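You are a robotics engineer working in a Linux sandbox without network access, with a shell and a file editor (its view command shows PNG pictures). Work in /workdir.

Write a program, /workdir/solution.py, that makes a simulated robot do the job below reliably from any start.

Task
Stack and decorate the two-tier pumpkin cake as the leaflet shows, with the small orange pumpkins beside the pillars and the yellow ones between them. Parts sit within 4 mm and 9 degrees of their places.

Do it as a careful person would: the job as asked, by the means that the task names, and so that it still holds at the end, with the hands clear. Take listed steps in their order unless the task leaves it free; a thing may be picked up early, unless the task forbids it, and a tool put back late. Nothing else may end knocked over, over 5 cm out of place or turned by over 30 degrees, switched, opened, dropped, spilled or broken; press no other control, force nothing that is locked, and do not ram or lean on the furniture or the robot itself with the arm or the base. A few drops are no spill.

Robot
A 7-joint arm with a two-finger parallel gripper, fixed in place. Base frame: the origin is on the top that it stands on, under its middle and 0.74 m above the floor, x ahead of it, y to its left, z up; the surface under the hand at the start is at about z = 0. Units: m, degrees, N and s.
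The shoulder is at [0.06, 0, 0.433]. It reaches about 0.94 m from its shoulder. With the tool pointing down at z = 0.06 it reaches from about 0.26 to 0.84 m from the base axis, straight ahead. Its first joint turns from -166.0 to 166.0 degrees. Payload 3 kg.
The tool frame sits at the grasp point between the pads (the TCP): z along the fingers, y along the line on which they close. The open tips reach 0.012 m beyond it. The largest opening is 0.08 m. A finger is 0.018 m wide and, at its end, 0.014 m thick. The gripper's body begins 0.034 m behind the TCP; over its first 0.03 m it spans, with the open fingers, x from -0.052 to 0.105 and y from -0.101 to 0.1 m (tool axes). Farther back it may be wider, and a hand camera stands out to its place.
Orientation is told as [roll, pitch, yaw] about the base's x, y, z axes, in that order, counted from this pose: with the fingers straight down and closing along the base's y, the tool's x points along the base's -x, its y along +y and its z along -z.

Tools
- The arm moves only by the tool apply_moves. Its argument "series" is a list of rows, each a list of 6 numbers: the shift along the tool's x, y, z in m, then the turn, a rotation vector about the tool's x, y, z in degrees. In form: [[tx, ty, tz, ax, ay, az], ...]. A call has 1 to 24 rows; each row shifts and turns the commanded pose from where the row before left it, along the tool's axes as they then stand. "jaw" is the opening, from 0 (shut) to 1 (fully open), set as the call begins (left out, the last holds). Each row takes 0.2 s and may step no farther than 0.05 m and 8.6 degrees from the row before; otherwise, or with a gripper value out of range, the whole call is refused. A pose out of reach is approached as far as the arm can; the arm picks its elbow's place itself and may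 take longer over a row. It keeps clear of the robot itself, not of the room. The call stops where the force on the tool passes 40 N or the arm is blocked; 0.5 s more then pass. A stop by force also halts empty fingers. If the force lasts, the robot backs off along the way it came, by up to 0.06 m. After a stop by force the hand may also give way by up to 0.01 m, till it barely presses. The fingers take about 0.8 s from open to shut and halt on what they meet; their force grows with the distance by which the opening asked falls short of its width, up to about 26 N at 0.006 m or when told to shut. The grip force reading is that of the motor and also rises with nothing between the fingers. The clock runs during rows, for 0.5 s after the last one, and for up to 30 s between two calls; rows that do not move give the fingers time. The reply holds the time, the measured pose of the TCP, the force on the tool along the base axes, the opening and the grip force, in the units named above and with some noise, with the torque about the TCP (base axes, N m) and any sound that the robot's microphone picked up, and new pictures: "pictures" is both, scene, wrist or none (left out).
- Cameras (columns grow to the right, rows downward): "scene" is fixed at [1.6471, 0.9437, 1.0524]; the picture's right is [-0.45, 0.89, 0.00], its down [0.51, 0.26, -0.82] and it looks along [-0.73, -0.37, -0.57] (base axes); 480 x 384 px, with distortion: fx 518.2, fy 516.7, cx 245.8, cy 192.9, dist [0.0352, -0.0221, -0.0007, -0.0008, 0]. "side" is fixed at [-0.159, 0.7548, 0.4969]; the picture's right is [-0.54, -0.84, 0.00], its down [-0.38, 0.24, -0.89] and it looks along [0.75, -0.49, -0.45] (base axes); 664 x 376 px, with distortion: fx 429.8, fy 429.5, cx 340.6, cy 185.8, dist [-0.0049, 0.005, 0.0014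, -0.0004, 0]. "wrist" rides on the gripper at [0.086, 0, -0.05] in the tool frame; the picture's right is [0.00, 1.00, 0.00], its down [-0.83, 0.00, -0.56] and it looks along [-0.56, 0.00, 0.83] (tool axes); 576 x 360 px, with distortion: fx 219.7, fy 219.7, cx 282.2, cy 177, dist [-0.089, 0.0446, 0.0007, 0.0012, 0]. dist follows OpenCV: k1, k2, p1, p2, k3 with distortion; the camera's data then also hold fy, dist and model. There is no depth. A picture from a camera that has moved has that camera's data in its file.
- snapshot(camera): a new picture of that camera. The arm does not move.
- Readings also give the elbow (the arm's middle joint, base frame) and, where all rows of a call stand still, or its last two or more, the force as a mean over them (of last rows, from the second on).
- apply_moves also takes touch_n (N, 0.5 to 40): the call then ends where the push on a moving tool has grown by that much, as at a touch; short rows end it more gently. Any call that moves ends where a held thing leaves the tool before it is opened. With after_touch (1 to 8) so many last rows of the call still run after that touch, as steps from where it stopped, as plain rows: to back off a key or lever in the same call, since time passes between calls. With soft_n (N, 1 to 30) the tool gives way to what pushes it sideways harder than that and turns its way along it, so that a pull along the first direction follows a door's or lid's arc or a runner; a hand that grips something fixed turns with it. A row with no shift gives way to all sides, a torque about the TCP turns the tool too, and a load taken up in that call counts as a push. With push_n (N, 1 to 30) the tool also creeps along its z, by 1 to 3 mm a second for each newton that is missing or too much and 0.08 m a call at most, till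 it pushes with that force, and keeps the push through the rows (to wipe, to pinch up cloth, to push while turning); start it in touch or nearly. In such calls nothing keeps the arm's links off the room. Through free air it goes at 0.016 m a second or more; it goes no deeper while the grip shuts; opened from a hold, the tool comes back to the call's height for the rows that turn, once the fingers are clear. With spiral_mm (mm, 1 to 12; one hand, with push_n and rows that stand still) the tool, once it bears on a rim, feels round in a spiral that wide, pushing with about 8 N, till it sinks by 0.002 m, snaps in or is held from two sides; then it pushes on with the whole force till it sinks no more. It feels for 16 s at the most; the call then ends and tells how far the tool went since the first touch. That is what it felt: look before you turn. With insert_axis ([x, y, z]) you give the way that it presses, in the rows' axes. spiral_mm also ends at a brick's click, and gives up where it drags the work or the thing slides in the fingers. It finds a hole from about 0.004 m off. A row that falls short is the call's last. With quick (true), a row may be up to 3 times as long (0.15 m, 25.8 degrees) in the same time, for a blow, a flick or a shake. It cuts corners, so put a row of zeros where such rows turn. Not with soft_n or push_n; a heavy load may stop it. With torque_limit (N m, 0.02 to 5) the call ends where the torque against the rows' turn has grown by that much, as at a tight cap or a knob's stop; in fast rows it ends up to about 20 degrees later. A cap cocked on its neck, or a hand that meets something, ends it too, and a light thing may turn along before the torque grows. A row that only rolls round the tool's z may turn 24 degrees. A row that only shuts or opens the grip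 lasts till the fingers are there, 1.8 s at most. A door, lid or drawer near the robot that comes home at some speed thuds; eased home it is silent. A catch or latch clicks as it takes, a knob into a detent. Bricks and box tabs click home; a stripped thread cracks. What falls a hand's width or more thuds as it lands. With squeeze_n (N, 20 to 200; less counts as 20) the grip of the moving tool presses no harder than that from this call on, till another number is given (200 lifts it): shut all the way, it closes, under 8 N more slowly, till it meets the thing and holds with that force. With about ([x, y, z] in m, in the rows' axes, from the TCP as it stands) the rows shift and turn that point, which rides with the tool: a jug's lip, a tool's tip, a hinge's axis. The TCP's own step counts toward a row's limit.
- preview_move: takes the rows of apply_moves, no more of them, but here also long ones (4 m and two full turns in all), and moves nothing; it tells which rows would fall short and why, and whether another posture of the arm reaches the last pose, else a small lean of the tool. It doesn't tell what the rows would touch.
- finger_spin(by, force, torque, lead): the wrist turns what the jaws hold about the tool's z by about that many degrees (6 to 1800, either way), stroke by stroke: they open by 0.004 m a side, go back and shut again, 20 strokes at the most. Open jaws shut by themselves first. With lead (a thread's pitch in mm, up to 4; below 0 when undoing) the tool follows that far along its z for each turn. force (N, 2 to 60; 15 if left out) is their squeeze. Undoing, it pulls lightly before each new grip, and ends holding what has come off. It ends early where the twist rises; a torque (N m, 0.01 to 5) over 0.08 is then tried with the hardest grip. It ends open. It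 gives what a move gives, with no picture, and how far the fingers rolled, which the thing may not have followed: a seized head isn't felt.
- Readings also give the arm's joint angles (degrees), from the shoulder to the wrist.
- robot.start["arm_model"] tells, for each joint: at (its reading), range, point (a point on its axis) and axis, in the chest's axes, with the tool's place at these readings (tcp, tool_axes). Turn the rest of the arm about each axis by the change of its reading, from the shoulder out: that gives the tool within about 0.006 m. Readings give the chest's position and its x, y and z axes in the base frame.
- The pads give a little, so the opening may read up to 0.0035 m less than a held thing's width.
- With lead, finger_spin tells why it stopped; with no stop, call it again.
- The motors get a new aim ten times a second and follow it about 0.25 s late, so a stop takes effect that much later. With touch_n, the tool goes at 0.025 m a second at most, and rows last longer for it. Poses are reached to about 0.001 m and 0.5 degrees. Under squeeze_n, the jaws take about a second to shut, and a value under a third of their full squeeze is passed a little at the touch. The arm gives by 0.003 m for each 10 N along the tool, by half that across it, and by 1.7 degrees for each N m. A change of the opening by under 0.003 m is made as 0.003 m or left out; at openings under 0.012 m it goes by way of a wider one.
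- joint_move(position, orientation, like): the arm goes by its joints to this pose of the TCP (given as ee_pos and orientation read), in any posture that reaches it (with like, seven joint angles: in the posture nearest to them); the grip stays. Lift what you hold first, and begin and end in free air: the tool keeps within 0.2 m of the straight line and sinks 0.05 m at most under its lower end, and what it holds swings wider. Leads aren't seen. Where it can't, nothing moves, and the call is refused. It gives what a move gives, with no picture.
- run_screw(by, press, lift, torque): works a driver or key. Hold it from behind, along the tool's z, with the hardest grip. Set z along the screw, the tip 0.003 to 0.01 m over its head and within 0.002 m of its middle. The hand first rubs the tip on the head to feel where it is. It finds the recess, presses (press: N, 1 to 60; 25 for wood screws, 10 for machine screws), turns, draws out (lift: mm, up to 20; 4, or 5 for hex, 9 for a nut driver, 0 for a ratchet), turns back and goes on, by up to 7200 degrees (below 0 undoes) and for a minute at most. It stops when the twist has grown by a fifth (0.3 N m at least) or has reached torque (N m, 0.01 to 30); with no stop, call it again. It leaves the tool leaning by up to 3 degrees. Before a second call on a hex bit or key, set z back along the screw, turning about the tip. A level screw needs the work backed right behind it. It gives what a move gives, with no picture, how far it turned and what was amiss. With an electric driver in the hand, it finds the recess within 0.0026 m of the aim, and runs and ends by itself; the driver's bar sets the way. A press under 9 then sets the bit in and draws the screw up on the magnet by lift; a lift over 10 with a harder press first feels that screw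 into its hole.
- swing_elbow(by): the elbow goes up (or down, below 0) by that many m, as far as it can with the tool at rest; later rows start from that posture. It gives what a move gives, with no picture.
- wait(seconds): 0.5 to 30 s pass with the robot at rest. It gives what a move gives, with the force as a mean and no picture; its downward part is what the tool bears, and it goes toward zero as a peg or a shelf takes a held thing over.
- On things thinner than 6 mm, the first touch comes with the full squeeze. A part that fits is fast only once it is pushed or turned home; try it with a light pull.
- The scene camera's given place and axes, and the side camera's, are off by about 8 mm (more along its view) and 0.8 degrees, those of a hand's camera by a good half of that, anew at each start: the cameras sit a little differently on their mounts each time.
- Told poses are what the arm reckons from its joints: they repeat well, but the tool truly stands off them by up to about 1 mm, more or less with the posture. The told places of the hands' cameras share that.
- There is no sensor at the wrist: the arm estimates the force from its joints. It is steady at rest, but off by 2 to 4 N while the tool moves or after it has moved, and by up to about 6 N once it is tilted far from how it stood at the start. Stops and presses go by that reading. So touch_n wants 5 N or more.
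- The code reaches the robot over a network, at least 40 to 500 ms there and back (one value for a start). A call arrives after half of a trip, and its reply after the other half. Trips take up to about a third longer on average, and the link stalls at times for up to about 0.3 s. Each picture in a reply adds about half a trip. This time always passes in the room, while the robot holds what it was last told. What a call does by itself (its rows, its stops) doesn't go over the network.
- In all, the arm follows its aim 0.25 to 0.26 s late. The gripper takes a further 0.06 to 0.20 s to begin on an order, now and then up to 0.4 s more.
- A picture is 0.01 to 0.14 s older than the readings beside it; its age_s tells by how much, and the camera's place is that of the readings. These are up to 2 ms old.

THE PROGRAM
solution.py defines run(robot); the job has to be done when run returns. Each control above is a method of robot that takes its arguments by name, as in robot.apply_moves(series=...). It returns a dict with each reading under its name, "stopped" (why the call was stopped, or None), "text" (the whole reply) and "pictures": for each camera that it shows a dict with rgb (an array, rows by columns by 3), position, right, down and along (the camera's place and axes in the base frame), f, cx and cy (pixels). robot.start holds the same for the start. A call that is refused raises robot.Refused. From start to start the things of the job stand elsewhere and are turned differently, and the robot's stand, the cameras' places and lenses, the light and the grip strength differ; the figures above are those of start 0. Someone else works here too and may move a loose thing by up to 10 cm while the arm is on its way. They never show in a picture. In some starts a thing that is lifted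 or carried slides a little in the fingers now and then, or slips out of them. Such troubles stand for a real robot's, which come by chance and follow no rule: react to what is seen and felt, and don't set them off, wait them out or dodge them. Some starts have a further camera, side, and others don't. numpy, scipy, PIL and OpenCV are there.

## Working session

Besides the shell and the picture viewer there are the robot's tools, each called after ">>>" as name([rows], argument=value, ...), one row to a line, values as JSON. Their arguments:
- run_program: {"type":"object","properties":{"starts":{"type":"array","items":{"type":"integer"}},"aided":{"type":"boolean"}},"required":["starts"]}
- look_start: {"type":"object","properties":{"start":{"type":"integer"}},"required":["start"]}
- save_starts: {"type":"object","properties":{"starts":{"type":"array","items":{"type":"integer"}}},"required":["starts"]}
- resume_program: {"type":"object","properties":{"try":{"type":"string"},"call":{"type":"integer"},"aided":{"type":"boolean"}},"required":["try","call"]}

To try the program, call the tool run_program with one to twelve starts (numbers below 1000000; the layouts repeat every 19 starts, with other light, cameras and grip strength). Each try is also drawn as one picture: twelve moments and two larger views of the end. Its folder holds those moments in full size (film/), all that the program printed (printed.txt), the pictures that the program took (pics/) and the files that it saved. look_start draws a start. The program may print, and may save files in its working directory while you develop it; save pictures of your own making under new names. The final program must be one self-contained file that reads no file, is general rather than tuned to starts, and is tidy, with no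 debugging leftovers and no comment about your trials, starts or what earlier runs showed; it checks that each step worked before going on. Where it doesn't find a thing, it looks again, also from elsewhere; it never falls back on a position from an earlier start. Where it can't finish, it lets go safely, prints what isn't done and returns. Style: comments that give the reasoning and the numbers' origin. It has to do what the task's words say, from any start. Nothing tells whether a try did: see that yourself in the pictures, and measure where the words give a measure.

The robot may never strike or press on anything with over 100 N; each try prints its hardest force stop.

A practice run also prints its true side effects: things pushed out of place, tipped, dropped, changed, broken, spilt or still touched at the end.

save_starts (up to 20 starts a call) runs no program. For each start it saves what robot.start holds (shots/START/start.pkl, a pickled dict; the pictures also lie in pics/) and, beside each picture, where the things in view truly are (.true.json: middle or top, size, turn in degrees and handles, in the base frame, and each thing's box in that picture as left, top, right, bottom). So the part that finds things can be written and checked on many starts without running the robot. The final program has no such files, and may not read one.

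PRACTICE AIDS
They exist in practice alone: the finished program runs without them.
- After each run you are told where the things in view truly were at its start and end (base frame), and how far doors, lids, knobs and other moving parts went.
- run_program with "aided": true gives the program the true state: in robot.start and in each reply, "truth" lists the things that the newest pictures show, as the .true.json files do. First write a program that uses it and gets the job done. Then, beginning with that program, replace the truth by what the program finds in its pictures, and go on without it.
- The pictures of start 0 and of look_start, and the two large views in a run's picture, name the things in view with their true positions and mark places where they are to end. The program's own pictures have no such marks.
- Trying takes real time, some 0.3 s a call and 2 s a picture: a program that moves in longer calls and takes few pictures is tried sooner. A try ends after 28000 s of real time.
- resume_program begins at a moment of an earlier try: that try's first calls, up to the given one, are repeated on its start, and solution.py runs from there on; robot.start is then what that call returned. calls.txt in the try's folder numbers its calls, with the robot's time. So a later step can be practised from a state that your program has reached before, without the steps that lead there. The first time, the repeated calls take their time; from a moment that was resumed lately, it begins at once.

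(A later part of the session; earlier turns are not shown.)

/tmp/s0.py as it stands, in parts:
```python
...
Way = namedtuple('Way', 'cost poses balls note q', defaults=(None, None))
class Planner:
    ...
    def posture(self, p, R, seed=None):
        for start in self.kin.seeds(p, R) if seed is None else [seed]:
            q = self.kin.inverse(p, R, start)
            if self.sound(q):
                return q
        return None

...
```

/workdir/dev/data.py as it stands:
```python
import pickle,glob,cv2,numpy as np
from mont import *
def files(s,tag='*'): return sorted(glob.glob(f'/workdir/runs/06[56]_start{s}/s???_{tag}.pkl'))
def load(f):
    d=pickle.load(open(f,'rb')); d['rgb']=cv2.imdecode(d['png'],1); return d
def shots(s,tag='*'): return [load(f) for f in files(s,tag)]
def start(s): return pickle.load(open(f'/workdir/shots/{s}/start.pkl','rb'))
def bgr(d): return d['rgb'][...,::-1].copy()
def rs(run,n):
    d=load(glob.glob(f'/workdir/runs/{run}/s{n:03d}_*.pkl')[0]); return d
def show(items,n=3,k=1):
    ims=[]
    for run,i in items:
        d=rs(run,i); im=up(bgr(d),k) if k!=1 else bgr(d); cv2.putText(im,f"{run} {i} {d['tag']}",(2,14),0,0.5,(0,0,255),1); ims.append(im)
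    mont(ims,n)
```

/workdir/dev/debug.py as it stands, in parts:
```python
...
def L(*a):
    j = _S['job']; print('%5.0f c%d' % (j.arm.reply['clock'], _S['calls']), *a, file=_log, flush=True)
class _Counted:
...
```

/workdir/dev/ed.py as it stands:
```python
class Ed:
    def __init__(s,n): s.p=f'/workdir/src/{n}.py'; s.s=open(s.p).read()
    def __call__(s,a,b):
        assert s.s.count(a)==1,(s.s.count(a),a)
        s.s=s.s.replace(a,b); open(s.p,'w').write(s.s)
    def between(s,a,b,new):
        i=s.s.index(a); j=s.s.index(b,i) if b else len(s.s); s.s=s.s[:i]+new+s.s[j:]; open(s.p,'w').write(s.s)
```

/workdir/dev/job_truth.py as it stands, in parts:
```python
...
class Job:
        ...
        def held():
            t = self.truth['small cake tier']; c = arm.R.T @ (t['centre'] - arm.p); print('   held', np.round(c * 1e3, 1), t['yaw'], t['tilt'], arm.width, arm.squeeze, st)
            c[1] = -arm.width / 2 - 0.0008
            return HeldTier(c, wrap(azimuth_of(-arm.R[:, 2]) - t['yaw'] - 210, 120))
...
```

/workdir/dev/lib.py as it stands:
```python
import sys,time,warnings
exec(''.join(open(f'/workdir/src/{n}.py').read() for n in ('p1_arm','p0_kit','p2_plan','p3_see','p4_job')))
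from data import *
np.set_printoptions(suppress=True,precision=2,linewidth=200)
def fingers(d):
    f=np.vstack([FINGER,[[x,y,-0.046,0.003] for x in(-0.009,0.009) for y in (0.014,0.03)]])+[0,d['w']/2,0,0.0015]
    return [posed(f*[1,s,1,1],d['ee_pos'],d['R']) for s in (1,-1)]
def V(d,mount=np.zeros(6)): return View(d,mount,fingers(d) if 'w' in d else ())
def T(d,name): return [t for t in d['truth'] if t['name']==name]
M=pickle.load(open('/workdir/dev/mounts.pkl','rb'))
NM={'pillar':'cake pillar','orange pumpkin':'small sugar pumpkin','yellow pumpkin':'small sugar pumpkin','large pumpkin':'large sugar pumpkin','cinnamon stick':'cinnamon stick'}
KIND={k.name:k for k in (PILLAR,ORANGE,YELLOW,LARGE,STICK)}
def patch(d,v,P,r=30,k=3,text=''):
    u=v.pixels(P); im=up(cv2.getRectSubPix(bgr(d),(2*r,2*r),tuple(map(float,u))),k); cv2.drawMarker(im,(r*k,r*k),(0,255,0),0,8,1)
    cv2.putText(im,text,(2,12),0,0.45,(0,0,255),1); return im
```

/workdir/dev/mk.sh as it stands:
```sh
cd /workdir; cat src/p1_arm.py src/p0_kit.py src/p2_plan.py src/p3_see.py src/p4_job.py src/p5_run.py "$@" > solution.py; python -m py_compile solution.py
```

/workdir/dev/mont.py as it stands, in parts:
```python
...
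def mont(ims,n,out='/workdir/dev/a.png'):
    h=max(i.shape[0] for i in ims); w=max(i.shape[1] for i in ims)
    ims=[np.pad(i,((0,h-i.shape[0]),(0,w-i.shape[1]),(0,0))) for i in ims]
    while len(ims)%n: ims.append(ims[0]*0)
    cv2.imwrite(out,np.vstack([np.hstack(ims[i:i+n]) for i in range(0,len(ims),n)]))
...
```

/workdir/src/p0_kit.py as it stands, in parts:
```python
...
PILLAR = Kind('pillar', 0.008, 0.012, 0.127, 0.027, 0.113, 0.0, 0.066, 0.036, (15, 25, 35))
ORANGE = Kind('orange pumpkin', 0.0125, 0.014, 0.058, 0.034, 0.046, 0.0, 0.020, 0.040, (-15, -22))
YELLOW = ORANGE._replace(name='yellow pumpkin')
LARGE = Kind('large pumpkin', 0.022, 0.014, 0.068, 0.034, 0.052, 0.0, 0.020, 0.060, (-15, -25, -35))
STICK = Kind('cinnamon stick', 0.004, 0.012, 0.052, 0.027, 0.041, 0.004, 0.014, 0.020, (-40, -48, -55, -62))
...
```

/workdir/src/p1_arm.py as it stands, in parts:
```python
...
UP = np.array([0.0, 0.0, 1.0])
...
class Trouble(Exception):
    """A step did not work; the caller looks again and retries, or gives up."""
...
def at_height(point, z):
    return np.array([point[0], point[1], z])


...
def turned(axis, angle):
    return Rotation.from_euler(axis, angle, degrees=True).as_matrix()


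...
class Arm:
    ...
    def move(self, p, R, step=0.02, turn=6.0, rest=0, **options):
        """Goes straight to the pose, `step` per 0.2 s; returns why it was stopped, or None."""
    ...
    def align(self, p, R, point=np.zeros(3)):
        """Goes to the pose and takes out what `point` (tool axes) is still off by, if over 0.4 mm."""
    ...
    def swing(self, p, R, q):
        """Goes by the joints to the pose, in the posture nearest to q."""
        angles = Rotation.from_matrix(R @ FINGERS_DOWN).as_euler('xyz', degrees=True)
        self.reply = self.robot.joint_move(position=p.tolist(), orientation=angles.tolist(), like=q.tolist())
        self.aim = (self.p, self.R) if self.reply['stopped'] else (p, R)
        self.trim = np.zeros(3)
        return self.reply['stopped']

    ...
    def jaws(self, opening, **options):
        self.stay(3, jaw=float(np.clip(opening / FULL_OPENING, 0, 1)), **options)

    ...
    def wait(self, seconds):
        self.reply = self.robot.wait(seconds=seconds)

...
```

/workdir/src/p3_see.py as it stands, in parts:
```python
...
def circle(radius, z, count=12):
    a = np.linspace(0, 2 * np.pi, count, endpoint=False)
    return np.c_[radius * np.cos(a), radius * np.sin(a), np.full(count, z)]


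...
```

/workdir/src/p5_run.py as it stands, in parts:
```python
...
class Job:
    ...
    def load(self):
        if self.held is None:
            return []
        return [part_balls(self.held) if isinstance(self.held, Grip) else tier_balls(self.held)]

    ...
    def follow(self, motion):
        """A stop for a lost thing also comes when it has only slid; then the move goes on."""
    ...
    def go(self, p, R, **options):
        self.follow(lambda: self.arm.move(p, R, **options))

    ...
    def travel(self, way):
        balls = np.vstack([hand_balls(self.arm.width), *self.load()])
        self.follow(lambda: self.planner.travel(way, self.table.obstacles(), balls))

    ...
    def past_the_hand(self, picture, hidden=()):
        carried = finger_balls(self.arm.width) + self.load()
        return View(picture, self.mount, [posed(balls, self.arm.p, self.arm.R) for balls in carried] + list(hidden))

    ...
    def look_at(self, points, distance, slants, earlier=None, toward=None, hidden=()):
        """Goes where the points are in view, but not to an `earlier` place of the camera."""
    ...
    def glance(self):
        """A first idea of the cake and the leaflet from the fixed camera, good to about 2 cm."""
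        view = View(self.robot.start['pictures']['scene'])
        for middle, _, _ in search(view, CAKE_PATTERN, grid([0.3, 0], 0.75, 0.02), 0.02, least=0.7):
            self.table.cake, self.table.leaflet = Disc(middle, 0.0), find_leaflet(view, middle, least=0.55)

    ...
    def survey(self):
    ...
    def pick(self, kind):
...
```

View /workdir/dev/a.png

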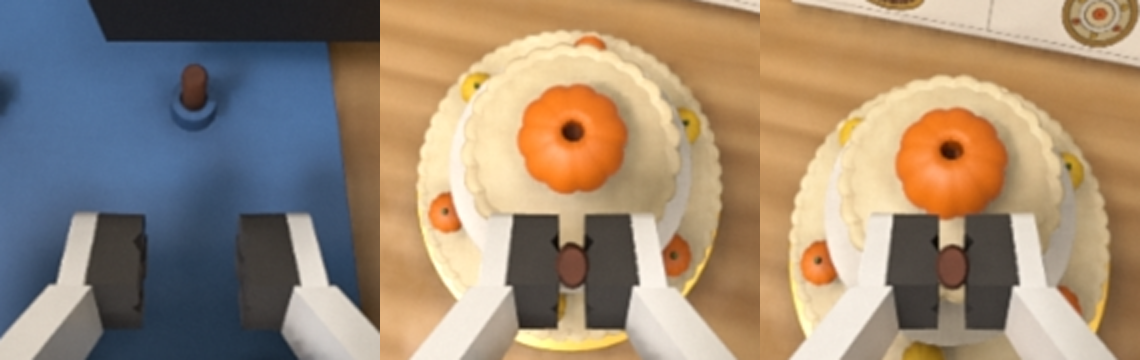

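```bash
cd /workdir; sed -n 1,297p src/p3_see.py
```

```text
# ------------------------------------------------------------------------------------ seeing

def ramp(x, low, high):
    return np.clip((x - low) / (high - low), 0, 1)


def circle(radius, z, count=12):
    a = np.linspace(0, 2 * np.pi, count, endpoint=False)
    return np.c_[radius * np.cos(a), radius * np.sin(a), np.full(count, z)]


class View:
    """A picture as maps of colour and shade, blank where `hidden` (groups of balls) is in the way.

    Colours are judged by warmth, (R - B) / (R + B), which doesn't change with the light's
    strength: blue boards -0.3, white 0.05, icing 0.15, wood 0.3, sponge 0.5, sugar pumpkins 0.65.
    """

    def __init__(self, picture, mount=np.zeros(6), hidden=()):
        self.told = np.array(picture['position']), np.array([picture[k] for k in ('right', 'down', 'along')]).T
        self.focal, self.centre = np.array([picture['f'], picture['fy']]), np.array([picture['cx'], picture['cy']])
        self.distortion = np.array(picture['dist'], float)
        self.remount(mount)
        rgb = cv2.GaussianBlur(picture['rgb'].astype(np.float32), (0, 0), 0.6) + 2
        for balls in hidden:
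            corners = (balls[:, None, :3] + balls[:, None, 3:] * np.vstack([self.axes.T, -self.axes.T])).reshape(-1, 3)
            outline = self.pixels(corners)
            outline = outline[np.isfinite(outline[:, 0])].astype(np.int32)
            if len(outline):
                cv2.fillConvexPoly(rgb, cv2.convexHull(outline), (np.nan,) * 3)
        red, green, blue = np.moveaxis(rgb, 2, 0)
        grey, warmth = rgb.mean(axis=2), (red - blue) / (red + blue)
        neutral = ramp(warmth, -0.12, -0.04) * ramp(warmth, 0.28, 0.21)
        self.maps = {
            'blue': ramp(warmth, -0.05, -0.15), 'warm': ramp(warmth, 0.02, 0.14),
            'vivid': ramp(warmth, 0.40, 0.50), 'neutral': neutral,
            'pale': neutral * ramp(grey / np.nanpercentile(grey, 85), 0.5, 0.7),
            'red': ramp(green / red, 0.72, 0.60),               # orange 0.5, sponge 0.55, yellow 0.8
            'shade': -np.log(grey) / 0.5,                       # a hole is at least 0.5 darker in the log
            # Linear in the picture's values, so that a blurred edge stays in its place.
            'gloom': -grey, 'sugar': 0.6 * red - blue * 1.4, 'cinnamon': red - blue, 'bluish': blue - red,
            'sponge': red * 0.7 - green, 'R': red, 'G': green, 'B': blue}

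    def remount(self, mount):
        """`mount`: how far the camera sits off its told place and axes (rad), in its own axes."""
        origin, axes = self.told
        self.origin, self.axes = origin + axes @ mount[:3], axes @ Rotation.from_rotvec(mount[3:]).as_matrix()

    def pixels(self, points):
        """Column and row; NaN behind the camera and far outside the lens's field."""
        local = (np.asarray(points) - self.origin) @ self.axes
        depth = np.where(local[..., 2] > 0.4 * np.linalg.norm(local, axis=-1), local[..., 2], np.nan)
        x, y = local[..., 0] / depth, local[..., 1] / depth
        k1, k2, p1, p2, k3 = self.distortion
        rr = x * x + y * y
        k = 1 + rr * (k1 + rr * (k2 + rr * k3))
        return np.stack([x * k + 2 * p1 * x * y + p2 * (rr + 2 * x * x),
                         y * k + p1 * (rr + 2 * y * y) + 2 * p2 * x * y], axis=-1) * self.focal + self.centre

    def read(self, name, pixels):
        pixels = np.nan_to_num(pixels, nan=-9.0)
        return map_coordinates(self.maps[name], [pixels[..., 1], pixels[..., 0]], order=1, cval=np.nan)


# A pattern is a list of terms: the map is to be higher by `enough` on the inner points than on the
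# outer ones. A point is (x, y, z) from the thing's foot, and then, for the outlines of round things,
# an offset (level, upward) across the line of sight.
Term = namedtuple('Term', 'map inner outer enough', defaults=(None, 1.0))


def across(z, radius, count=10):
    """Points on a circle that faces the camera."""
    return np.c_[np.zeros((count, 2)), np.full(count, z), circle(radius, 0, count)[:, :2]]


def along(heights, offsets=(0.0,)):
    """Points on an upright line, or to both sides of it."""
    return np.array([[0, 0, z, s, 0] for z in heights for s in offsets])


def match(view, pattern, poses):
    """How well the pattern fits at each pose (x, y, yaw), from 0 to 1: the product of its terms."""
    scores = np.ones(len(poses))

    def mean(name, points, poses):
        c, s = np.cos(np.radians(poses[:, 2:])), np.sin(np.radians(poses[:, 2:]))
        x, y, z = points[:, :3].T
        world = np.stack([poses[:, :1] + c * x - s * y, poses[:, 1:2] + s * x + c * y, z + 0 * c], axis=-1)
        if points.shape[1] == 5:
            sight = unit(world - view.origin)
            level = unit(np.cross(sight, UP) + 1e-9)
            world = world + points[:, 3:4] * level + points[:, 4:5] * np.cross(level, sight)
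        values = view.read(name, view.pixels(world))
        seen = np.isfinite(values).sum(axis=1)
        return np.where(seen >= 0.3 * len(points), np.nansum(values, axis=1) / seen.clip(1), np.nan)

    for name, inner, outer, enough in pattern:
        alive = np.flatnonzero(scores > 0.05)
        for some in np.array_split(alive, len(alive) // 4000 + 1):
            contrast = mean(name, inner, poses[some]) - (0 if outer is None else mean(name, outer, poses[some]))
            scores[some] *= np.tanh(1.5 * np.nan_to_num(contrast).clip(0) / enough) / np.tanh(1.5)
    return scores


def grid(middle, reach, step, yaws=(0.0,)):
    ticks = np.arange(-round(reach / step), round(reach / step) + 1) * step
    return np.stack(np.meshgrid(middle[0] + ticks, middle[1] + ticks, yaws), axis=-1).reshape(-1, 3)


def search(view, pattern, poses, step, turn=0.0, least=0.25, spacing=0.03, count=1):
    """The best poses that lie `spacing` apart, each refined; a list of (place, yaw, score)."""
    scores, found = match(view, pattern, poses), []
    while len(found) < count and len(scores) and scores.max() > 0.6 * least:
        pose = poses[scores.argmax()]
        scores[np.hypot(*(poses[:, :2] - pose[:2]).T) < spacing] = 0
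        for fraction in (0.5, 0.25):
            near = grid(pose, 2 * fraction * step, fraction * step, pose[2] + np.unique(turn * fraction * np.arange(-2, 3)))
            fits = match(view, pattern, near)
            pose = near[fits > 0.98 * fits.max() - 1e-9].mean(axis=0)
        if fits.max() > least:
            found.append((at_height(pose, 0), pose[2], fits.max()))
    return sorted(found, key=lambda f: -f[2])


def steepness(view, name, pixels, normals, span):
    """Quarter-pixel steps across each edge, and how steeply the map falls there.

    With no map named, any change of colour counts.
    """
    steps = np.arange(-span - 1.5, span + 1.6, 0.25)
    falls = [-gaussian_filter1d(view.read(name, pixels[:, None] + steps[:, None] * normals[:, None]), 2, order=1)
             for name in ([name] if name else 'RGB')]
    return steps[6:-6], (falls[0] if name else np.linalg.norm(falls, axis=0) / 3 ** 0.5)[:, 6:-6]


def fit_edges(view, name, outline, spreads, span):
    """Moves a model till its edges lie where the map falls most steeply outward.

    outline(x) gives pixels and outward normals for the offsets x, whose likely sizes are `spreads`.
    Returns x and the share of the edge points that found their edge, or (None, 0).
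    """
    spreads = np.array(spreads)
    x = np.zeros(len(spreads))
    for span in (span, min(span, 3.0), 2.0):
        pixels, normals = outline(x)
        steps, falls = steepness(view, name, pixels, normals, span)
        seen = np.isfinite(falls).all(axis=1)
        if seen.sum() < 0.4 * len(seen):
            return None, 0.0
        falls = falls[seen]
        peaks = falls.max(axis=1)
        top = (falls - 0.7 * peaks[:, None]).clip(0) * (np.abs(steps - steps[falls.argmax(axis=1), None]) < 2)
        offsets = top @ steps / (top.sum(axis=1) + 1e-9)
        clear = peaks > max(0.6, 0.2 * np.median(peaks))        # 0.6 a quarter pixel is twice the grain
        slopes = np.stack([((outline(x + 0.1 * s)[0] - pixels) * normals).sum(axis=1)[seen] / 0.1
                           for s in np.diag(spreads)], axis=1)
        change, tolerance = np.zeros(len(x)), span
        for _ in range(8):
            weights = clear / (1 + ((offsets - slopes @ change) / tolerance) ** 2) ** 2 / 0.5 ** 2
            change = np.linalg.solve(slopes.T * weights @ slopes + np.eye(len(x)),
                                     slopes.T * weights @ offsets - x / spreads)
            tolerance = max(1.0, 0.7 * tolerance)
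        x = x + change * spreads
    return x, np.mean(clear & (np.abs(offsets - slopes @ change) < 1.2))


def edge_normals(pixels, beside, beyond):
    """Outward normals, given a second pixel on each edge and one outside it."""
    normals = unit((beside - pixels) @ [[0, 1], [-1, 0]])
    return normals * np.sign((normals * (beyond - pixels)).sum(axis=1, keepdims=True))


COMPASS = circle(1, 0, 28)[:, :2]


def fit_body(view, name, cloud, moves, spread):
    """The outline of a convex body, which may be off by `spread` along each of the vectors `moves`.

    Returns the shift, or None if the picture doesn't show that outline there in about its size.
    """
    pixels = view.pixels(cloud)
    if not np.isfinite(pixels).all():
        return None
    extremes = cloud[(pixels @ COMPASS.T).argmax(axis=0)]
    size = np.ptp(pixels, axis=0).min() / 2
    scale = view.focal[0] / np.linalg.norm(cloud.mean(axis=0) - view.origin)
    x, share = fit_edges(view, name, lambda x: (view.pixels(extremes + x[1:] @ moves) + x[0] * COMPASS, COMPASS),
                         [1.0] + [spread] * len(moves), np.clip(spread * scale, 2.0, max(2.5, size)))
    return x[1:] @ moves if share > 0.65 and abs(x[0]) < 0.8 + 0.15 * size else None


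LEVEL = np.eye(3)[:2]


def fit_hole(view, middle, radius, spread=0.002):
    """A dark round hole near `middle`, at that height."""
    shift = fit_body(view, 'gloom', middle + circle(radius, 0, 72), LEVEL, spread)
    return None if shift is None else middle + shift


def find_hole(view, middle, radius, reach):
    pattern = [Term('shade', circle(0.4 * radius, middle[2], 5), circle(radius + 0.0018, middle[2]))]
    for place, _, _ in search(view, pattern, grid(middle, reach, radius / 2), radius / 2, least=0.55):
        return fit_hole(view, at_height(place, middle[2]), radius)
    return None


# ------------------------------------------------------------------------- finding the things

def belly(kind):
    """The height of a pumpkin's middle in its holder, and half its height without the stem."""
    top = kind.top - (0.004 if kind is not LARGE else 0.0)
    return (kind.holder + top) / 2, (top - kind.holder) / 2


def part_cloud(kind):
    """What gives a part's outline, as it stands in its holder, and the map that shows it."""
    if kind is PILLAR:
        return 'gloom', circle(PILLAR_MOUTH, kind.top, 72)
    if kind is STICK:
        return 'cinnamon', np.vstack([circle(kind.radius, z, 48) for z in (kind.holder, kind.top)])
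    middle, half = belly(kind)
    return 'sugar', np.vstack([circle(kind.radius * np.cos(a), middle + half * np.sin(a), 48)
                               for a in np.linspace(-1.5, 1.5, 25)])


def part_pattern(kind):
    if kind is PILLAR:
        shaft = np.linspace(0.05, 0.11, 4)
        return [Term('shade', circle(0.002, kind.top, 4), circle(0.0065, kind.top, 8)),
                Term('neutral', along(shaft), along(shaft, (-0.012, 0.012))),
                Term('blue', circle(0.016, kind.holder - 0.008, 8), None, 0.6)]
    if kind is STICK:
        return [Term('warm', along((0.038, 0.044, 0.05), (-0.001, 0.001)), across(0.044, 0.011)),
                Term('blue', along((0.035, 0.045), (-0.008, 0.008)))]
    middle = belly(kind)[0]
    return [Term('vivid', across(middle, 0.65 * kind.radius), across(middle, 1.3 * kind.radius))]


def find_parts(view, kind, poses, count):
    """Parts of that shape in their holders; a list of (kind, place)."""
    name, cloud = part_cloud(kind)
    found = []
    for place, _, _ in search(view, part_pattern(kind), poses, 0.003, least=0.75, spacing=0.02, count=count + 2):
        shift = fit_body(view, name, cloud + place, LEVEL, 0.003)
        if shift is None or any(apart(place + shift, other) < 0.015 for _, other in found):
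            continue
        if kind in (ORANGE, YELLOW):
            skin = view.pixels(place + shift + circle(0.008, belly(kind)[0] + 0.005))
            found.append((ORANGE if np.nanmedian(view.read('red', skin)) > 0.5 else YELLOW, place + shift))
        else:
            found.append((kind, place + shift))
    return found[:count]


def part_pieces(kind):
    """The part's convex pieces as (radius, height over its lower end) of circles, measured in pictures.

    The body comes first, then the mouth, end face, hole or stem, then a pumpkin's pick.
    """
    length = kind.top - kind.foot
    if kind is PILLAR:
        return [[(0.0068, 0.0), (0.0078, 0.003), (0.0078, length)], [(PILLAR_MOUTH, length)]]
    if kind is STICK:
        return [[(0.0032, 0.0), (0.003, length)], [(0.003, length)]]
    middle, half = belly(kind)
    body = [((kind.radius + 0.0003) * (1 - abs(s) ** 2.2) ** (1 / 2.2), middle - kind.foot + half * s)
            for s in np.sin(np.linspace(-1.5, 1.5, 19))]
    crown = [(0.004, length - 0.001)] if kind is LARGE else [(0.002, length - 0.004), (0.0015, length)]
    return [body, crown, [(0.001, 0.0), (0.002, 0.002), (0.002, kind.sunk)]]


def part_edges(view, kind, tip, frame):
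    """Points on the visible outlines of the pieces, and their normals in the picture."""
    points, normals, body = [], [], None
    for piece in part_pieces(kind):
        cloud = tip + np.vstack([circle(radius, height, 36) for radius, height in piece]) @ frame
        pixels = view.pixels(cloud).astype(np.float32)
        if not np.isfinite(pixels).all():
            return None
        corners = (pixels @ COMPASS.T).argmax(axis=0)
        edges = list(zip(cloud[corners], COMPASS))
        for a, b in zip(corners, np.roll(corners, -1)):         # long straight sides, a point in 10 pixels
            side = pixels[b] - pixels[a]
            edges += [(point, unit(side[::-1] * [1, -1]))
                      for point in np.linspace(cloud[a], cloud[b], int(np.hypot(*side) / 10) + 1)[1:-1]]
        in_front = piece[0][1] > kind.sunk and (view.origin - cloud[0]) @ frame[2] > 0
        for point, normal in edges:
            if body is None or in_front or cv2.pointPolygonTest(body, view.pixels(point).tolist(), True) < -1.5:
                points.append(point)
                normals.append(normal)
        body = cv2.convexHull(pixels) if body is None else body
    return np.array(points), np.array(normals)
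```

```bash
cd /workdir; sed -n 346,508p src/p3_see.py; sed -n 1,52p src/p1_arm.py
```

```text
    points = {place: find_hole(view, at_height(cake.hole(place), z), radius, reach) for place, z, radius in cake_marks(filled)}
    return {place: point for place, point in points.items() if point is not None}


def find_cake(view, near, reach, filled):
    """The large tier: roughly by its outline, then by its marks and the pumpkins on it."""
    unturned = Disc(np.zeros(3), 0.0)
    marks = [(at_height(unturned.hole(place), z), radius) for place, z, radius in cake_marks(filled)]
    pattern = [Term('shade', np.vstack([p + circle(0.4 * r, 0, round(r / 0.0015)) for p, r in marks]),
                    np.vstack([p + circle(r + 0.002, 0, round(r / 0.001)) for p, r in marks]))]
    pumpkins = [unturned.hole(place) + 0.01 * UP for place in filled if place.kind is not PILLAR]
    if pumpkins:
        pattern.append(Term('vivid', np.vstack([p + circle(0.006, 0, 4) for p in pumpkins])))
    for rough, _, _ in search(view, CAKE_PATTERN[:1], grid(near, reach, 0.008), 0.008, least=0.5):
        for middle, yaw, _ in search(view, pattern, grid(rough, 0.015, 0.003, np.arange(0, 360, 4)), 0.003, 4):
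            seen = sight_marks(view, Disc(middle, yaw), filled, 0.006)
            if len(seen) >= 3:
                fit = least_squares(lambda x: np.ravel([(Disc(at_height(x, 0), x[2]).hole(place) - p)[:2] * 1e3
                                                        for place, p in seen.items()]), [*middle[:2], yaw], loss='soft_l1')
                return Disc(at_height(fit.x, 0), fit.x[2])
    return None


def find_tier(view, near, reach):
    """The small tier on its pedestal, seen from above: roughly by its plate, then by its hole."""
    for rough, _, _ in search(view, TIER_PATTERN, grid(near, reach, 0.008), 0.008, least=0.7):
        hole = find_hole(view, at_height(rough, PEDESTAL_TOP + TIER_HEIGHT), PICK_HOLE, 0.014)
        return None if hole is None else at_height(hole, 0)
    return None


def calibrate(views, cakes, filled):
    """The camera's mount and the cake's pose that explain the marks in all views, and the misfit.

    `cakes`: the cake as each view shows it. The mount is told to about 5 mm and 0.5 degrees, each
    pose is off by about 0.4 mm on its own, and a mark is found to 0.15 pixels.
    """
    sightings = []
    for view, cake in zip(views, cakes):
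        marks = sight_marks(view, cake._replace(yaw=cakes[0].yaw + wrap(cake.yaw - cakes[0].yaw, 120)), filled, 0.007)
        sightings.append((list(marks), [p[2] for p in marks.values()], view.pixels(list(marks.values()))))

    def errors(x):
        disc, parts = Disc(at_height(x[6:8], 0), x[8]), [x[:3] / 0.005, x[3:6] / 0.008, x[9:] / 0.0004]
        for view, (places, heights, pixels), own in zip(views, sightings, x[9:].reshape(-1, 3)):
            view.remount(x[:6])
            points = np.array([at_height(disc.hole(p), z) for p, z in zip(places, heights)])
            parts.append((view.pixels(points + own) - pixels).ravel() / 0.15)
        return np.concatenate(parts)

    x = np.r_[np.zeros(6), cakes[0].middle[:2], cakes[0].yaw, np.zeros(3 * len(views))]
    fit = least_squares(errors, x, x_scale=np.r_[[0.001] * 8, 0.3, [0.001] * 3 * len(views)], loss='soft_l1', f_scale=2)
    return fit.x[:6], Disc(at_height(fit.x[6:8], 0), fit.x[8]), np.percentile(np.abs(fit.fun), 85)


def fit_tier(view, middle, axis, squashed=0.0):
    """The small tier seen from the side, by its layers, within 5 mm and 6 degrees of the guess.

    Returns the middle of its underside, its axis and the share of its height lost in a grip, or None.
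    """
    to_camera = view.origin - middle
    front = unit(to_camera - (to_camera @ axis) * axis)
    frame = np.array([front, np.cross(axis, front), axis])
    tangent = np.arccos(min(1.0, TIER_RADIUS / (to_camera @ front)))
    # (angle from the front, height, 1 or -1 where the edge faces up or down and 0 on the silhouette)
    edges = np.array([(a, z, s) for z, s in CREAM_EDGES for a in 0.8 * tangent * np.linspace(-1, 1, 7)]
                     + [(s * tangent, z, 0) for z in SPONGE_HEIGHTS for s in (-1, 1)])
    angle, height, upward = edges.T[:, :, None]
    radial = np.c_[np.cos(angle), np.sin(angle), 0 * angle]
    steps = 0, np.where(upward, np.cross(UP, radial), UP), np.where(upward, upward * UP, radial)
    span = max(2.0, 0.004 * view.focal[0] / (np.linalg.norm(to_camera) - TIER_RADIUS / 2))

    def axes(x):
        return Rotation.from_rotvec([x[3], x[4], 0]).as_matrix().T @ frame

    def outline(x):
        points = TIER_RADIUS * radial + (height - (squashed + x[5]) * (height - TIER_HEIGHT / 2)) * UP
        pixels, beside, beyond = (view.pixels(guess + x[:3] + (points + 0.001 * step) @ axes(x)) for step in steps)
        return pixels, edge_normals(pixels, beside, beyond)

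    best, least = None, 0.75
    for guess in middle + 0.004 * np.vstack([np.zeros(3), frame[::-1], -frame[::-1]]):
        x, share = fit_edges(view, 'sponge', outline, [0.004] * 3 + [0.08] * 2 + [0.001 + squashed / 4], span)
        if share > least:
            best, least = (guess + x[:3], axes(x)[2], squashed + x[5]), share
    return best


def board_edges(margin, count):
    """Points `margin` outside the tier board's edges, from its pedestal, and their outward normals."""
    (x0, y0), (x1, y1) = TIER_BOARD
    xs, ys = np.linspace(x0 + 0.02, x1 - 0.02, count), np.linspace(y0 + 0.02, y1 - 0.02, count)
    rows = np.array([(x, y, 0, 0, s, 0) for y, s in ((y0, -1), (y1, 1)) for x in xs]
                    + [(x, y, 0, s, 0, 0) for x, s in ((x0, -1), (x1, 1)) for y in ys])
    return rows[:, :3] + margin * rows[:, 3:] + BOARD_TOP * UP, rows[:, 3:]


def find_board(view, near):
    """The pedestal's place, and the azimuth from there toward the pillars' end of the board."""
    pattern = [Term('blue', board_edges(-0.012, 10)[0], board_edges(0.016, 10)[0])]
    for middle, yaw, _ in search(view, pattern, grid(near, 0.016, 0.008, np.arange(0, 360, 4)), 0.008, 4, least=0.6):
        points, normals = board_edges(0.0, 14)
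        facing = normals @ turned('z', yaw).T @ (view.origin - middle) > (points * normals).sum(axis=1)
        points[facing, 2] = 0.0         # where the board's side shows, the blue ends on the table

        def outline(x):
            pixels, beside, beyond = (view.pixels(middle + at_height(x, 0) + (points + step) @ turned('z', yaw + x[2]).T)
                                      for step in (0, 0.001 * np.cross(normals, UP), 0.001 * normals))
            return pixels, edge_normals(pixels, beside, beyond)

        x, share = fit_edges(view, 'bluish', outline, [0.005, 0.005, 2.0], 6.0)
        if share > 0.6:
            return Pose(middle + at_height(x, 0), yaw + x[2])
    return None


def on_leaflet(across, up):
    """Points on the leaflet's face, from the middle of its lower edge; it leans back along x."""
    return np.array([[s * np.sin(np.radians(LEAFLET_LEAN)), y, s * np.cos(np.radians(LEAFLET_LEAN))]
                     for y in across for s in up])


def find_leaflet(view, middle, near=None, least=0.8):
    """The middle of the leaflet's lower edge and its yaw. It is white on wood and faces the cake."""
    half, heights = LEAFLET_SIZE[0] / 2, np.linspace(0.02, 0.16, 6)
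    row = np.linspace(-half + 0.02, half - 0.02, 16)
    pattern = [Term('neutral', on_leaflet(row, [0.014]), on_leaflet(row, [0]) - [0.014, 0, 0]),
               Term('neutral', on_leaflet([0.014 - half, half - 0.014], heights),
                    on_leaflet([-0.016 - half, half + 0.016], heights))]
    if near:
        poses = grid(near.middle, 0.036, 0.012, near.yaw + np.arange(-8, 9, 4))
    else:
        poses = grid(middle, 0.33, 0.012, np.arange(-32, 33, 4))
        poses[:, 2] += azimuth_of(poses[:, :2].T - middle[:2, None])
    for foot, yaw, _ in search(view, pattern, poses, 0.012, 4, least=least):
        return Pose(foot, yaw)
    return None


def blue_patches(view, middle):
    """The two boards that flank the cake, each as the points of the table that it covers."""
    poses = grid(middle, 0.5, 0.02)
    side = round(len(poses) ** 0.5)
    blue = view.read('blue', view.pixels(poses + BOARD_TOP * UP)).reshape(side, side) > 0.5
    count, labels = cv2.connectedComponents(cv2.dilate(blue.astype(np.uint8), np.ones((2, 2))))
    patches = [poses[((labels == label) & blue).ravel()] for label in range(1, count)]
    patches = [p for p in patches if len(p) > 25 and apart(p.mean(axis=0), middle) < 0.45]
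    return sorted(patches, key=len)[-2:]


def stands_in(view, kind, hole):
    """Whether the picture shows the part where it is when fully sunk into that hole."""
    rise = hole[2] - kind.sunk - kind.foot
    if kind is PILLAR:
        return find_hole(view, at_height(hole, kind.top + rise), PILLAR_MOUTH, 0.003) is not None
    if kind is STICK:
        heights = kind.top + rise - np.array([0.003, 0.008, 0.013])
        pattern = [Term('shade', along(heights, (-0.001, 0.001)), along(heights, (-0.008, 0.008)))]
    else:
        middle = belly(kind)[0] + rise
        pattern = [Term('vivid', across(middle, 0.65 * kind.radius), None),
                   Term('sugar', across(middle, 0.75 * kind.radius), across(middle, 1.3 * kind.radius), 40.0)]
    return bool(search(view, pattern, grid(hole, 0.002, 0.002), 0.001, least=0.7))
"""Stacks and decorates the two-tier pumpkin cake, in the leaflet's order.

Lengths are in m, angles in degrees, forces in N; places are in the base frame, table at z = 0.
Sizes of the kit and of the hand are fixed; every place is found anew in the pictures.
"""
import itertools
from collections import namedtuple

import cv2
import numpy as np
from scipy.ndimage import gaussian_filter1d, map_coordinates
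from scipy.optimize import least_squares
from scipy.spatial.transform import Rotation

UP = np.array([0.0, 0.0, 1.0])
FINGERS_DOWN = np.diag([-1.0, 1.0, -1.0])   # the tool's axes at orientation [0, 0, 0]
FULL_OPENING = 0.08


class Trouble(Exception):
    """A step did not work; the caller looks again and retries, or gives up."""


# ---------------------------------------------------------------------------------- geometry

def heading(azimuth):
    return np.array([np.cos(np.radians(azimuth)), np.sin(np.radians(azimuth)), 0.0])


def azimuth_of(v):
    return np.degrees(np.arctan2(v[1], v[0]))


def wrap(angle, period=360.0):
    return (angle + period / 2) % period - period / 2


def at_height(point, z):
    return np.array([point[0], point[1], z])


def apart(a, b):
    """Distance seen from above."""
    return np.hypot(a[0] - b[0], a[1] - b[1])


def unit(v):
    return v / np.linalg.norm(v, axis=-1, keepdims=True)


def turned(axis, angle):
    return Rotation.from_euler(axis, angle, degrees=True).as_matrix()
```

```bash
cd /workdir/dev; python - <<'E'
from ed import Ed
e=Ed('p5_run')
e('''        """In slow rows, as joint moves jolt it loose; those only bring a straying elbow back, the tool at rest."""
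''','''        """In slow rows: a joint move jolts enough to work it loose."""
''')
e("""            q = self.planner.posture(p, R, self.arm.q)
            if q is None:
                raise Trouble('there is no free way for the small tier')
            self.go(p, R, step=0.005, turn=1.7)
            if np.abs(q - self.arm.q).max() > 10:
                self.follow(lambda: self.planner.swing(p, R, q))
""","""            if self.planner.posture(p, R, self.arm.q) is None:
                raise Trouble('there is no free way for the small tier')
            self.go(p, R, step=0.005, turn=1.7)
""")
e("""        # The stick is seen end on, so a slide doesn't show.
        slides = np.arange(-0.002, kind.top - kind.grip + 0.012, 0.001) if kind is not STICK else [0.0]
""","""        if kind is STICK:       # seen end on between the pads, it shows neither a slide nor a turn
            return self.past_the_hand(picture)
        slides = np.arange(-0.002, kind.top - kind.grip + 0.012, 0.001)
""")
e("""        self.follow(lambda: arm.align(aim + 0.008 * UP, R, self.held.tip))
""","""        self.go(aim + 0.02 * UP, R, step=0.01)
        self.follow(lambda: arm.align(aim + 0.008 * UP, R, self.held.tip))
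""")
e=Ed('p4_job')
e('''"""Stops between two poses, close enough for joint moves to keep the tier level."""''','''"""Stops between two poses, close enough for straight moves to keep the tier level."""''')
E
cd ..
cat > dev/e.py <<'E'
def run(robot):
    _S['job'] = job = Job(_Counted(robot)); arm, table = job.arm, job.table
    job.glance(); job.survey(); rng = np.random.default_rng(int(arm.p[0] * 1e4))
    def dropview(points, d, slants, earlier):
        job.look_at(points, d, slants, earlier)
    for kind in (PILLAR, ORANGE, YELLOW, PILLAR, ORANGE, YELLOW, LARGE, STICK, ORANGE, YELLOW, PILLAR):
        try:
            job.pick(kind); a = arm.p; b = table.cake.middle
            share = rng.uniform(0, 0.55) if rng.random() < 0.8 else rng.uniform(0.6, 1.2)
            p = at_height(a + share * (b - a), max(a[2], 0.15) + rng.uniform(0, 0.05))
            R = turned('z', rng.uniform(-20, 20)) @ arm.R
            if kind is STICK: p[2] = 0.2
            q = job.planner.posture(p, R, arm.q)
            if q is not None: job.travel(Way(0, [(p, R)], None, q=q))
            job.held = None; arm.jaws(kind.opening); arm.wait(2.0)
            L('DROP', kind.name, arm.p * 1e3); earlier = []; spot = at_height(arm.p, 0.01)
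            arm.move(arm.p + 0.05 * UP, arm.R)
            dropview(spot + circle(0.15, 0), 0.33, (5, 15, -10), earlier)
            dropview(spot + circle(0.15, 0), 0.33, (25, 15, -10), earlier)
        except Trouble as e: L('X', e)
E
sh dev/mk.sh dev/debug.py dev/e.py
```

```text
(no output)
```

>>> run_program(starts=[0,1,12], aided=true)

```text
start 0: the program ran to its end; ended at 318 s after 180 calls; force stops 1, the hardest at 45 N; side effects: none; picture: runs/175_start0/film.png
truly, at the start (base frame, m): cake pillar middle [0.684, 0.355, 0.07], turned -177.0 degrees; cake pillar middle [0.749, 0.358, 0.07], turned -177.0 degrees; cake pillar middle [0.814, 0.362, 0.07], turned -177.0 degrees; small sugar pumpkin middle [0.262, 0.37, 0.036], turned -178.0 degrees; small sugar pumpkin middle [0.198, 0.368, 0.036], turned -178.0 degrees; small sugar pumpkin middle [0.2, 0.303, 0.036], turned -178.0 degrees; small sugar pumpkin middle [0.265, 0.305, 0.036], turned -178.0 degrees; small sugar pumpkin middle [0.133, 0.365, 0.036], turned -178.0 degrees; small sugar pumpkin middle [0.135, 0.3, 0.036], turned -178.0 degrees; small cake tier middle [0.757, 0.209, 0.073], turned -177.0 degrees; large sugar pumpkin middle [0.244, 0.21, 0.041], turned -178.0 degrees; cinnamon stick middle [0.159, 0.206, 0.032], turned -178.0 degrees; cake leaflet middle [0.465, -0.025, 0.133], turned 180.0 degrees; large cake tier middle [0.465, 0.255, 0.039], turned -180.0 degrees
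truly, at the end (base frame, m): cake pillar middle [0.454, 0.25, 0.136], turned 174.0 degrees; cake pillar middle [0.803, 0.409, 0.017], turned 126.0 degrees; cake pillar middle [0.659, 0.314, 0.07], turned -176.0 degrees; small sugar pumpkin middle [0.437, 0.422, 0.01], turned 76.0 degrees; small sugar pumpkin middle [0.323, 0.311, 0.017], turned 16.0 degrees; small sugar pumpkin middle [0.2, 0.303, 0.036], turned -163.0 degrees; small sugar pumpkin middle [0.171, 0.254, 0.029], turned 61.0 degrees; small sugar pumpkin middle [0.266, 0.344, 0.029], turned 173.0 degrees; small sugar pumpkin middle [0.326, 0.218, 0.013], turned -143.0 degrees; small cake tier middle [0.757, 0.209, 0.073], turned -177.0 degrees; large sugar pumpkin middle [0.227, 0.324, 0.032], turned -147.0 degrees; cinnamon stick middle [0.231, 0.22, 0.032], turned 177.0 degrees; tier board middle [0.755, 0.243, 0.026], turned -177.0 degrees; large cake tier middle [0.465, 0.255, 0.039], turned -180.0 degrees; cake leaflet middle [0.465, -0.025, 0.133], turned 180.0 degrees
TROUBLE pick the arm was stopped (stopped in row 4: the force on the tool passed its limit at 45 N (the readings are from after the stop); the commanded pose is now the measured one)

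start 1: the program crashed; ended at 24 s after 16 calls; force stops 0; side effects: none; picture: runs/175_start1/film.png
truly, at the start (base frame, m): cake pillar middle [0.724, -0.263, 0.07], turned 140.0 degrees; cake pillar middle [0.773, -0.305, 0.07], turned 140.0 degrees; cake pillar middle [0.823, -0.348, 0.07], turned 140.0 degrees; small sugar pumpkin middle [0.424, 0.072, 0.036], turned 138.0 degrees; small sugar pumpkin middle [0.376, 0.116, 0.036], turned 138.0 degrees; small sugar pumpkin middle [0.332, 0.068, 0.036], turned 138.0 degrees; small sugar pumpkin middle [0.38, 0.024, 0.036], turned 138.0 degrees; small sugar pumpkin middle [0.328, 0.16, 0.036], turned 138.0 degrees; small sugar pumpkin middle [0.284, 0.112, 0.036], turned 138.0 degrees; small cake tier middle [0.676, -0.42, 0.073], turned 140.0 degrees; large sugar pumpkin middle [0.297, -0.029, 0.041], turned 138.0 degrees; cinnamon stick middle [0.235, 0.028, 0.032], turned 138.0 degrees; large cake tier middle [0.474, -0.184, 0.039], turned 135.0 degrees; cake leaflet middle [0.275, -0.379, 0.133], turned 134.0 degrees; decoration board middle [0.302, 0.035, 0.017], turned 138.0 degrees
truly, at the end (base frame, m): cake pillar middle [0.724, -0.263, 0.07], turned 140.0 degrees; cake pillar middle [0.773, -0.305, 0.07], turned 140.0 degrees; cake pillar middle [0.823, -0.348, 0.07], turned 140.0 degrees; small sugar pumpkin middle [0.424, 0.072, 0.036], turned 138.0 degrees; small sugar pumpkin middle [0.376, 0.116, 0.036], turned 138.0 degrees; small sugar pumpkin middle [0.332, 0.068, 0.036], turned 138.0 degrees; small sugar pumpkin middle [0.38, 0.024, 0.036], turned 138.0 degrees; small sugar pumpkin middle [0.328, 0.16, 0.036], turned 138.0 degrees; small sugar pumpkin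 middle [0.284, 0.112, 0.036], turned 138.0 degrees; small cake tier middle [0.676, -0.42, 0.073], turned 140.0 degrees; large sugar pumpkin middle [0.297, -0.029, 0.041], turned 138.0 degrees; cinnamon stick middle [0.235, 0.028, 0.032], turned 138.0 degrees; cake leaflet middle [0.275, -0.379, 0.133], turned 134.0 degrees; large cake tier middle [0.474, -0.184, 0.039], turned 135.0 degrees; decoration board middle [0.302, 0.035, 0.017], turned 138.0 degrees; tier board middle [0.699, -0.393, 0.026], turned 140.0 degrees
TROUBLE calibrate the cake's holes were not seen in the same places from four sides
Traceback (most recent call last):
  File "solution.py", line 1813, in run
    job.glance(); job.survey(); rng = np.random.default_rng(int(arm.p[0] * 1e4))
                  ~~~~~~~~~~^^
  File "solution.py", line 1801, in w
    return f(self, *a)
  File "solution.py", line 1377, in survey
    self.calibrate()
    ~~~~~~~~~~~~~~^^
  File "solution.py", line 1780, in w
    try: r = f(self, *a, **k)
             ~^^^^^^^^^^^^^^^
  File "solution.py", line 1326, in calibrate
    raise Trouble("the cake's holes were not seen in the same places from four sides")
<run_path>.Trouble: the cake's holes were not seen in the same places from four sides

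start 12: the program ran to its end; ended at 394 s after 190 calls; force stops 0; side effects: cake pumpkin on the floor; cake pumpkin on the floor; picture: runs/175_start12/film.png
truly, at the start (base frame, m): cake pillar middle [0.702, 0.316, 0.07], turned 179.0 degrees; cake pillar middle [0.767, 0.315, 0.07], turned 179.0 degrees; cake pillar middle [0.832, 0.315, 0.07], turned 179.0 degrees; small sugar pumpkin middle [0.264, 0.366, 0.036], turned -178.0 degrees; small sugar pumpkin middle [0.199, 0.364, 0.036], turned -178.0 degrees; small sugar pumpkin middle [0.202, 0.299, 0.036], turned -178.0 degrees; small sugar pumpkin middle [0.267, 0.302, 0.036], turned -178.0 degrees; small sugar pumpkin middle [0.134, 0.362, 0.036], turned -178.0 degrees; small sugar pumpkin middle [0.137, 0.297, 0.036], turned -178.0 degrees; small cake tier middle [0.766, 0.165, 0.073], turned 179.0 degrees; large sugar pumpkin middle [0.245, 0.206, 0.041], turned -178.0 degrees; cinnamon stick middle [0.16, 0.203, 0.032], turned -178.0 degrees; cake leaflet middle [0.483, -0.079, 0.133], turned 178.0 degrees; large cake tier middle [0.465, 0.205, 0.039], turned -180.0 degrees
truly, at the end (base frame, m): cake pillar middle [0.582, 0.36, 0.007], turned 72.0 degrees; cake pillar middle [0.621, 0.234, 0.007], turned -166.0 degrees; cake pillar middle [0.707, 0.272, 0.019], turned -70.0 degrees; small sugar pumpkin middle [0.548, 0.411, 0.01], turned 128.0 degrees; small sugar pumpkin middle [0.501, 0.572, -0.723], turned 119.0 degrees; small sugar pumpkin middle [0.382, 0.369, 0.017], turned 136.0 degrees; small sugar pumpkin middle [0.503, 0.219, 0.086], turned 175.0 degrees; small sugar pumpkin middle [0.261, 0.175, 0.022], turned 146.0 degrees; small sugar pumpkin middle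 [-0.526, -0.376, -0.727], turned 45.0 degrees; small cake tier middle [0.766, 0.165, 0.073], turned 179.0 degrees; large sugar pumpkin middle [0.296, 0.067, 0.02], turned -115.0 degrees; cinnamon stick middle [0.419, 0.203, 0.098], turned -167.0 degrees; tier board middle [0.766, 0.2, 0.026], turned 179.0 degrees; large cake tier middle [0.465, 0.205, 0.039], turned -180.0 degrees; cake leaflet middle [0.483, -0.079, 0.133], turned 178.0 degrees
```

```bash
cd /workdir/dev; python - <<'E'
from lib import *
ims=[]
for run in ('175_start0','175_start12'):
    fs=sorted(glob.glob(f'/workdir/runs/{run}/s*_dropview.pkl')); seen={}
    for f in fs:
        d=load(f)
        for t in d['truth']:
            if t['name'] in NM.values() and (t['tilt']>3): seen[(t['name'],tuple(np.round(t['centre'],2)))]=t
    for t in seen.values(): print({k:v for k,v in t.items() if k not in('box',)})
    ims+= [bgr(load(fs[-1])),bgr(load(fs[-5]))]
mont(ims,2)
E
cat ../runs/175_start1/log.txt | cut -c1-150
```

```text
{'name': 'small sugar pumpkin', 'centre': [0.437, 0.422, 0.01], 'size': [0.025, 0.025, 0.044], 'yaw': 76.0, 'tilt': 66, 'foot_top_z': [-0.015, 0.035]}
{'name': 'small sugar pumpkin', 'centre': [0.323, 0.311, 0.017], 'size': [0.025, 0.025, 0.044], 'yaw': 16.0, 'tilt': 135, 'foot_top_z': [-0.007, 0.042]}
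{'name': 'cake pillar', 'centre': [0.803, 0.409, 0.017], 'size': [0.016, 0.016, 0.115], 'yaw': 126.0, 'tilt': 99, 'foot_top_z': [-0.003, 0.037]}
{'name': 'small sugar pumpkin', 'centre': [0.266, 0.344, 0.029], 'size': [0.025, 0.025, 0.044], 'yaw': 173.0, 'tilt': 136, 'foot_top_z': [0.002, 0.056]}
{'name': 'small sugar pumpkin', 'centre': [0.172, 0.255, 0.029], 'size': [0.025, 0.025, 0.044], 'yaw': 60.0, 'tilt': 136, 'foot_top_z': [0.002, 0.057]}
{'name': 'large sugar pumpkin', 'centre': [0.227, 0.324, 0.032], 'size': [0.044, 0.044, 0.054], 'yaw': -147.0, 'tilt': 84, 'foot_top_z': [0.004, 0.061]}
{'name': 'small sugar pumpkin', 'centre': [0.171, 0.254, 0.029], 'size': [0.025, 0.025, 0.044], 'yaw': 61.0, 'tilt': 136, 'foot_top_z': [0.002, 0.057]}
{'name': 'small sugar pumpkin', 'centre': [0.326, 0.218, 0.013], 'size': [0.025, 0.025, 0.044], 'yaw': -143.0, 'tilt': 90, 'foot_top_z': [-0.001, 0.027]}
{'name': 'small sugar pumpkin', 'centre': [0.548, 0.411, 0.01], 'size': [0.025, 0.025, 0.044], 'yaw': 128.0, 'tilt': 65, 'foot_top_z': [-0.016, 0.035]}
{'name': 'small sugar pumpkin', 'centre': [0.501, 0.572, -0.723], 'size': [0.025, 0.025, 0.044], 'yaw': 119.0, 'tilt': 136, 'foot_top_z': [-0.751, -0.694]}
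{'name': 'cake pillar', 'centre': [0.582, 0.36, 0.007], 'size': [0.016, 0.016, 0.115], 'yaw': 72.0, 'tilt': 90, 'foot_top_z': [-0.003, 0.018]}
{'name': 'small sugar pumpkin', 'centre': [0.296, 0.174, 0.024], 'size': [0.025, 0.025, 0.044], 'yaw': 106.0, 'tilt': 90, 'foot_top_z': [0.01, 0.039]}
{'name': 'cake pillar', 'centre': [0.621, 0.234, 0.007], 'size': [0.016, 0.016, 0.115], 'yaw': -166.0, 'tilt': 90, 'foot_top_z': [-0.003, 0.018]}
{'name': 'small sugar pumpkin', 'centre': [0.503, 0.219, 0.086], 'size': [0.025, 0.025, 0.044], 'yaw': 175.0, 'tilt': 78, 'foot_top_z': [0.067, 0.105]}
{'name': 'small sugar pumpkin', 'centre': [0.261, 0.175, 0.022], 'size': [0.025, 0.025, 0.044], 'yaw': 146.0, 'tilt': 66, 'foot_top_z': [-0.003, 0.047]}
{'name': 'large sugar pumpkin', 'centre': [0.296, 0.067, 0.02], 'size': [0.044, 0.044, 0.054], 'yaw': -115.0, 'tilt': 84, 'foot_top_z': [-0.013, 0.054]}
{'name': 'small sugar pumpkin', 'centre': [0.382, 0.369, 0.017], 'size': [0.025, 0.025, 0.044], 'yaw': 136.0, 'tilt': 136, 'foot_top_z': [-0.011, 0.046]}
{'name': 'small sugar pumpkin', 'centre': [-0.526, -0.376, -0.727], 'size': [0.025, 0.025, 0.044], 'yaw': 45.0, 'tilt': 90, 'foot_top_z': [-0.745, -0.71]}
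{'name': 'cake pillar', 'centre': [0.707, 0.272, 0.019], 'size': [0.016, 0.016, 0.115], 'yaw': -70.0, 'tilt': 90, 'foot_top_z': [0.009, 0.03]}
    0 c0 glance Disc(middle=array([ 0.5, -0.2,  0. ]), yaw=0.0) Pose(middle=array([ 0.4, -0.3,  0. ]), yaw=np.float64(-133.3))
    3 c2 overview [ 282.4 -323.4    0. ] [ 343.2 -304.9    0. ] [80, 117]
   24 c16 TROUBLE in calibrate the cake's holes were not seen in the same places from four sides pic 5
```

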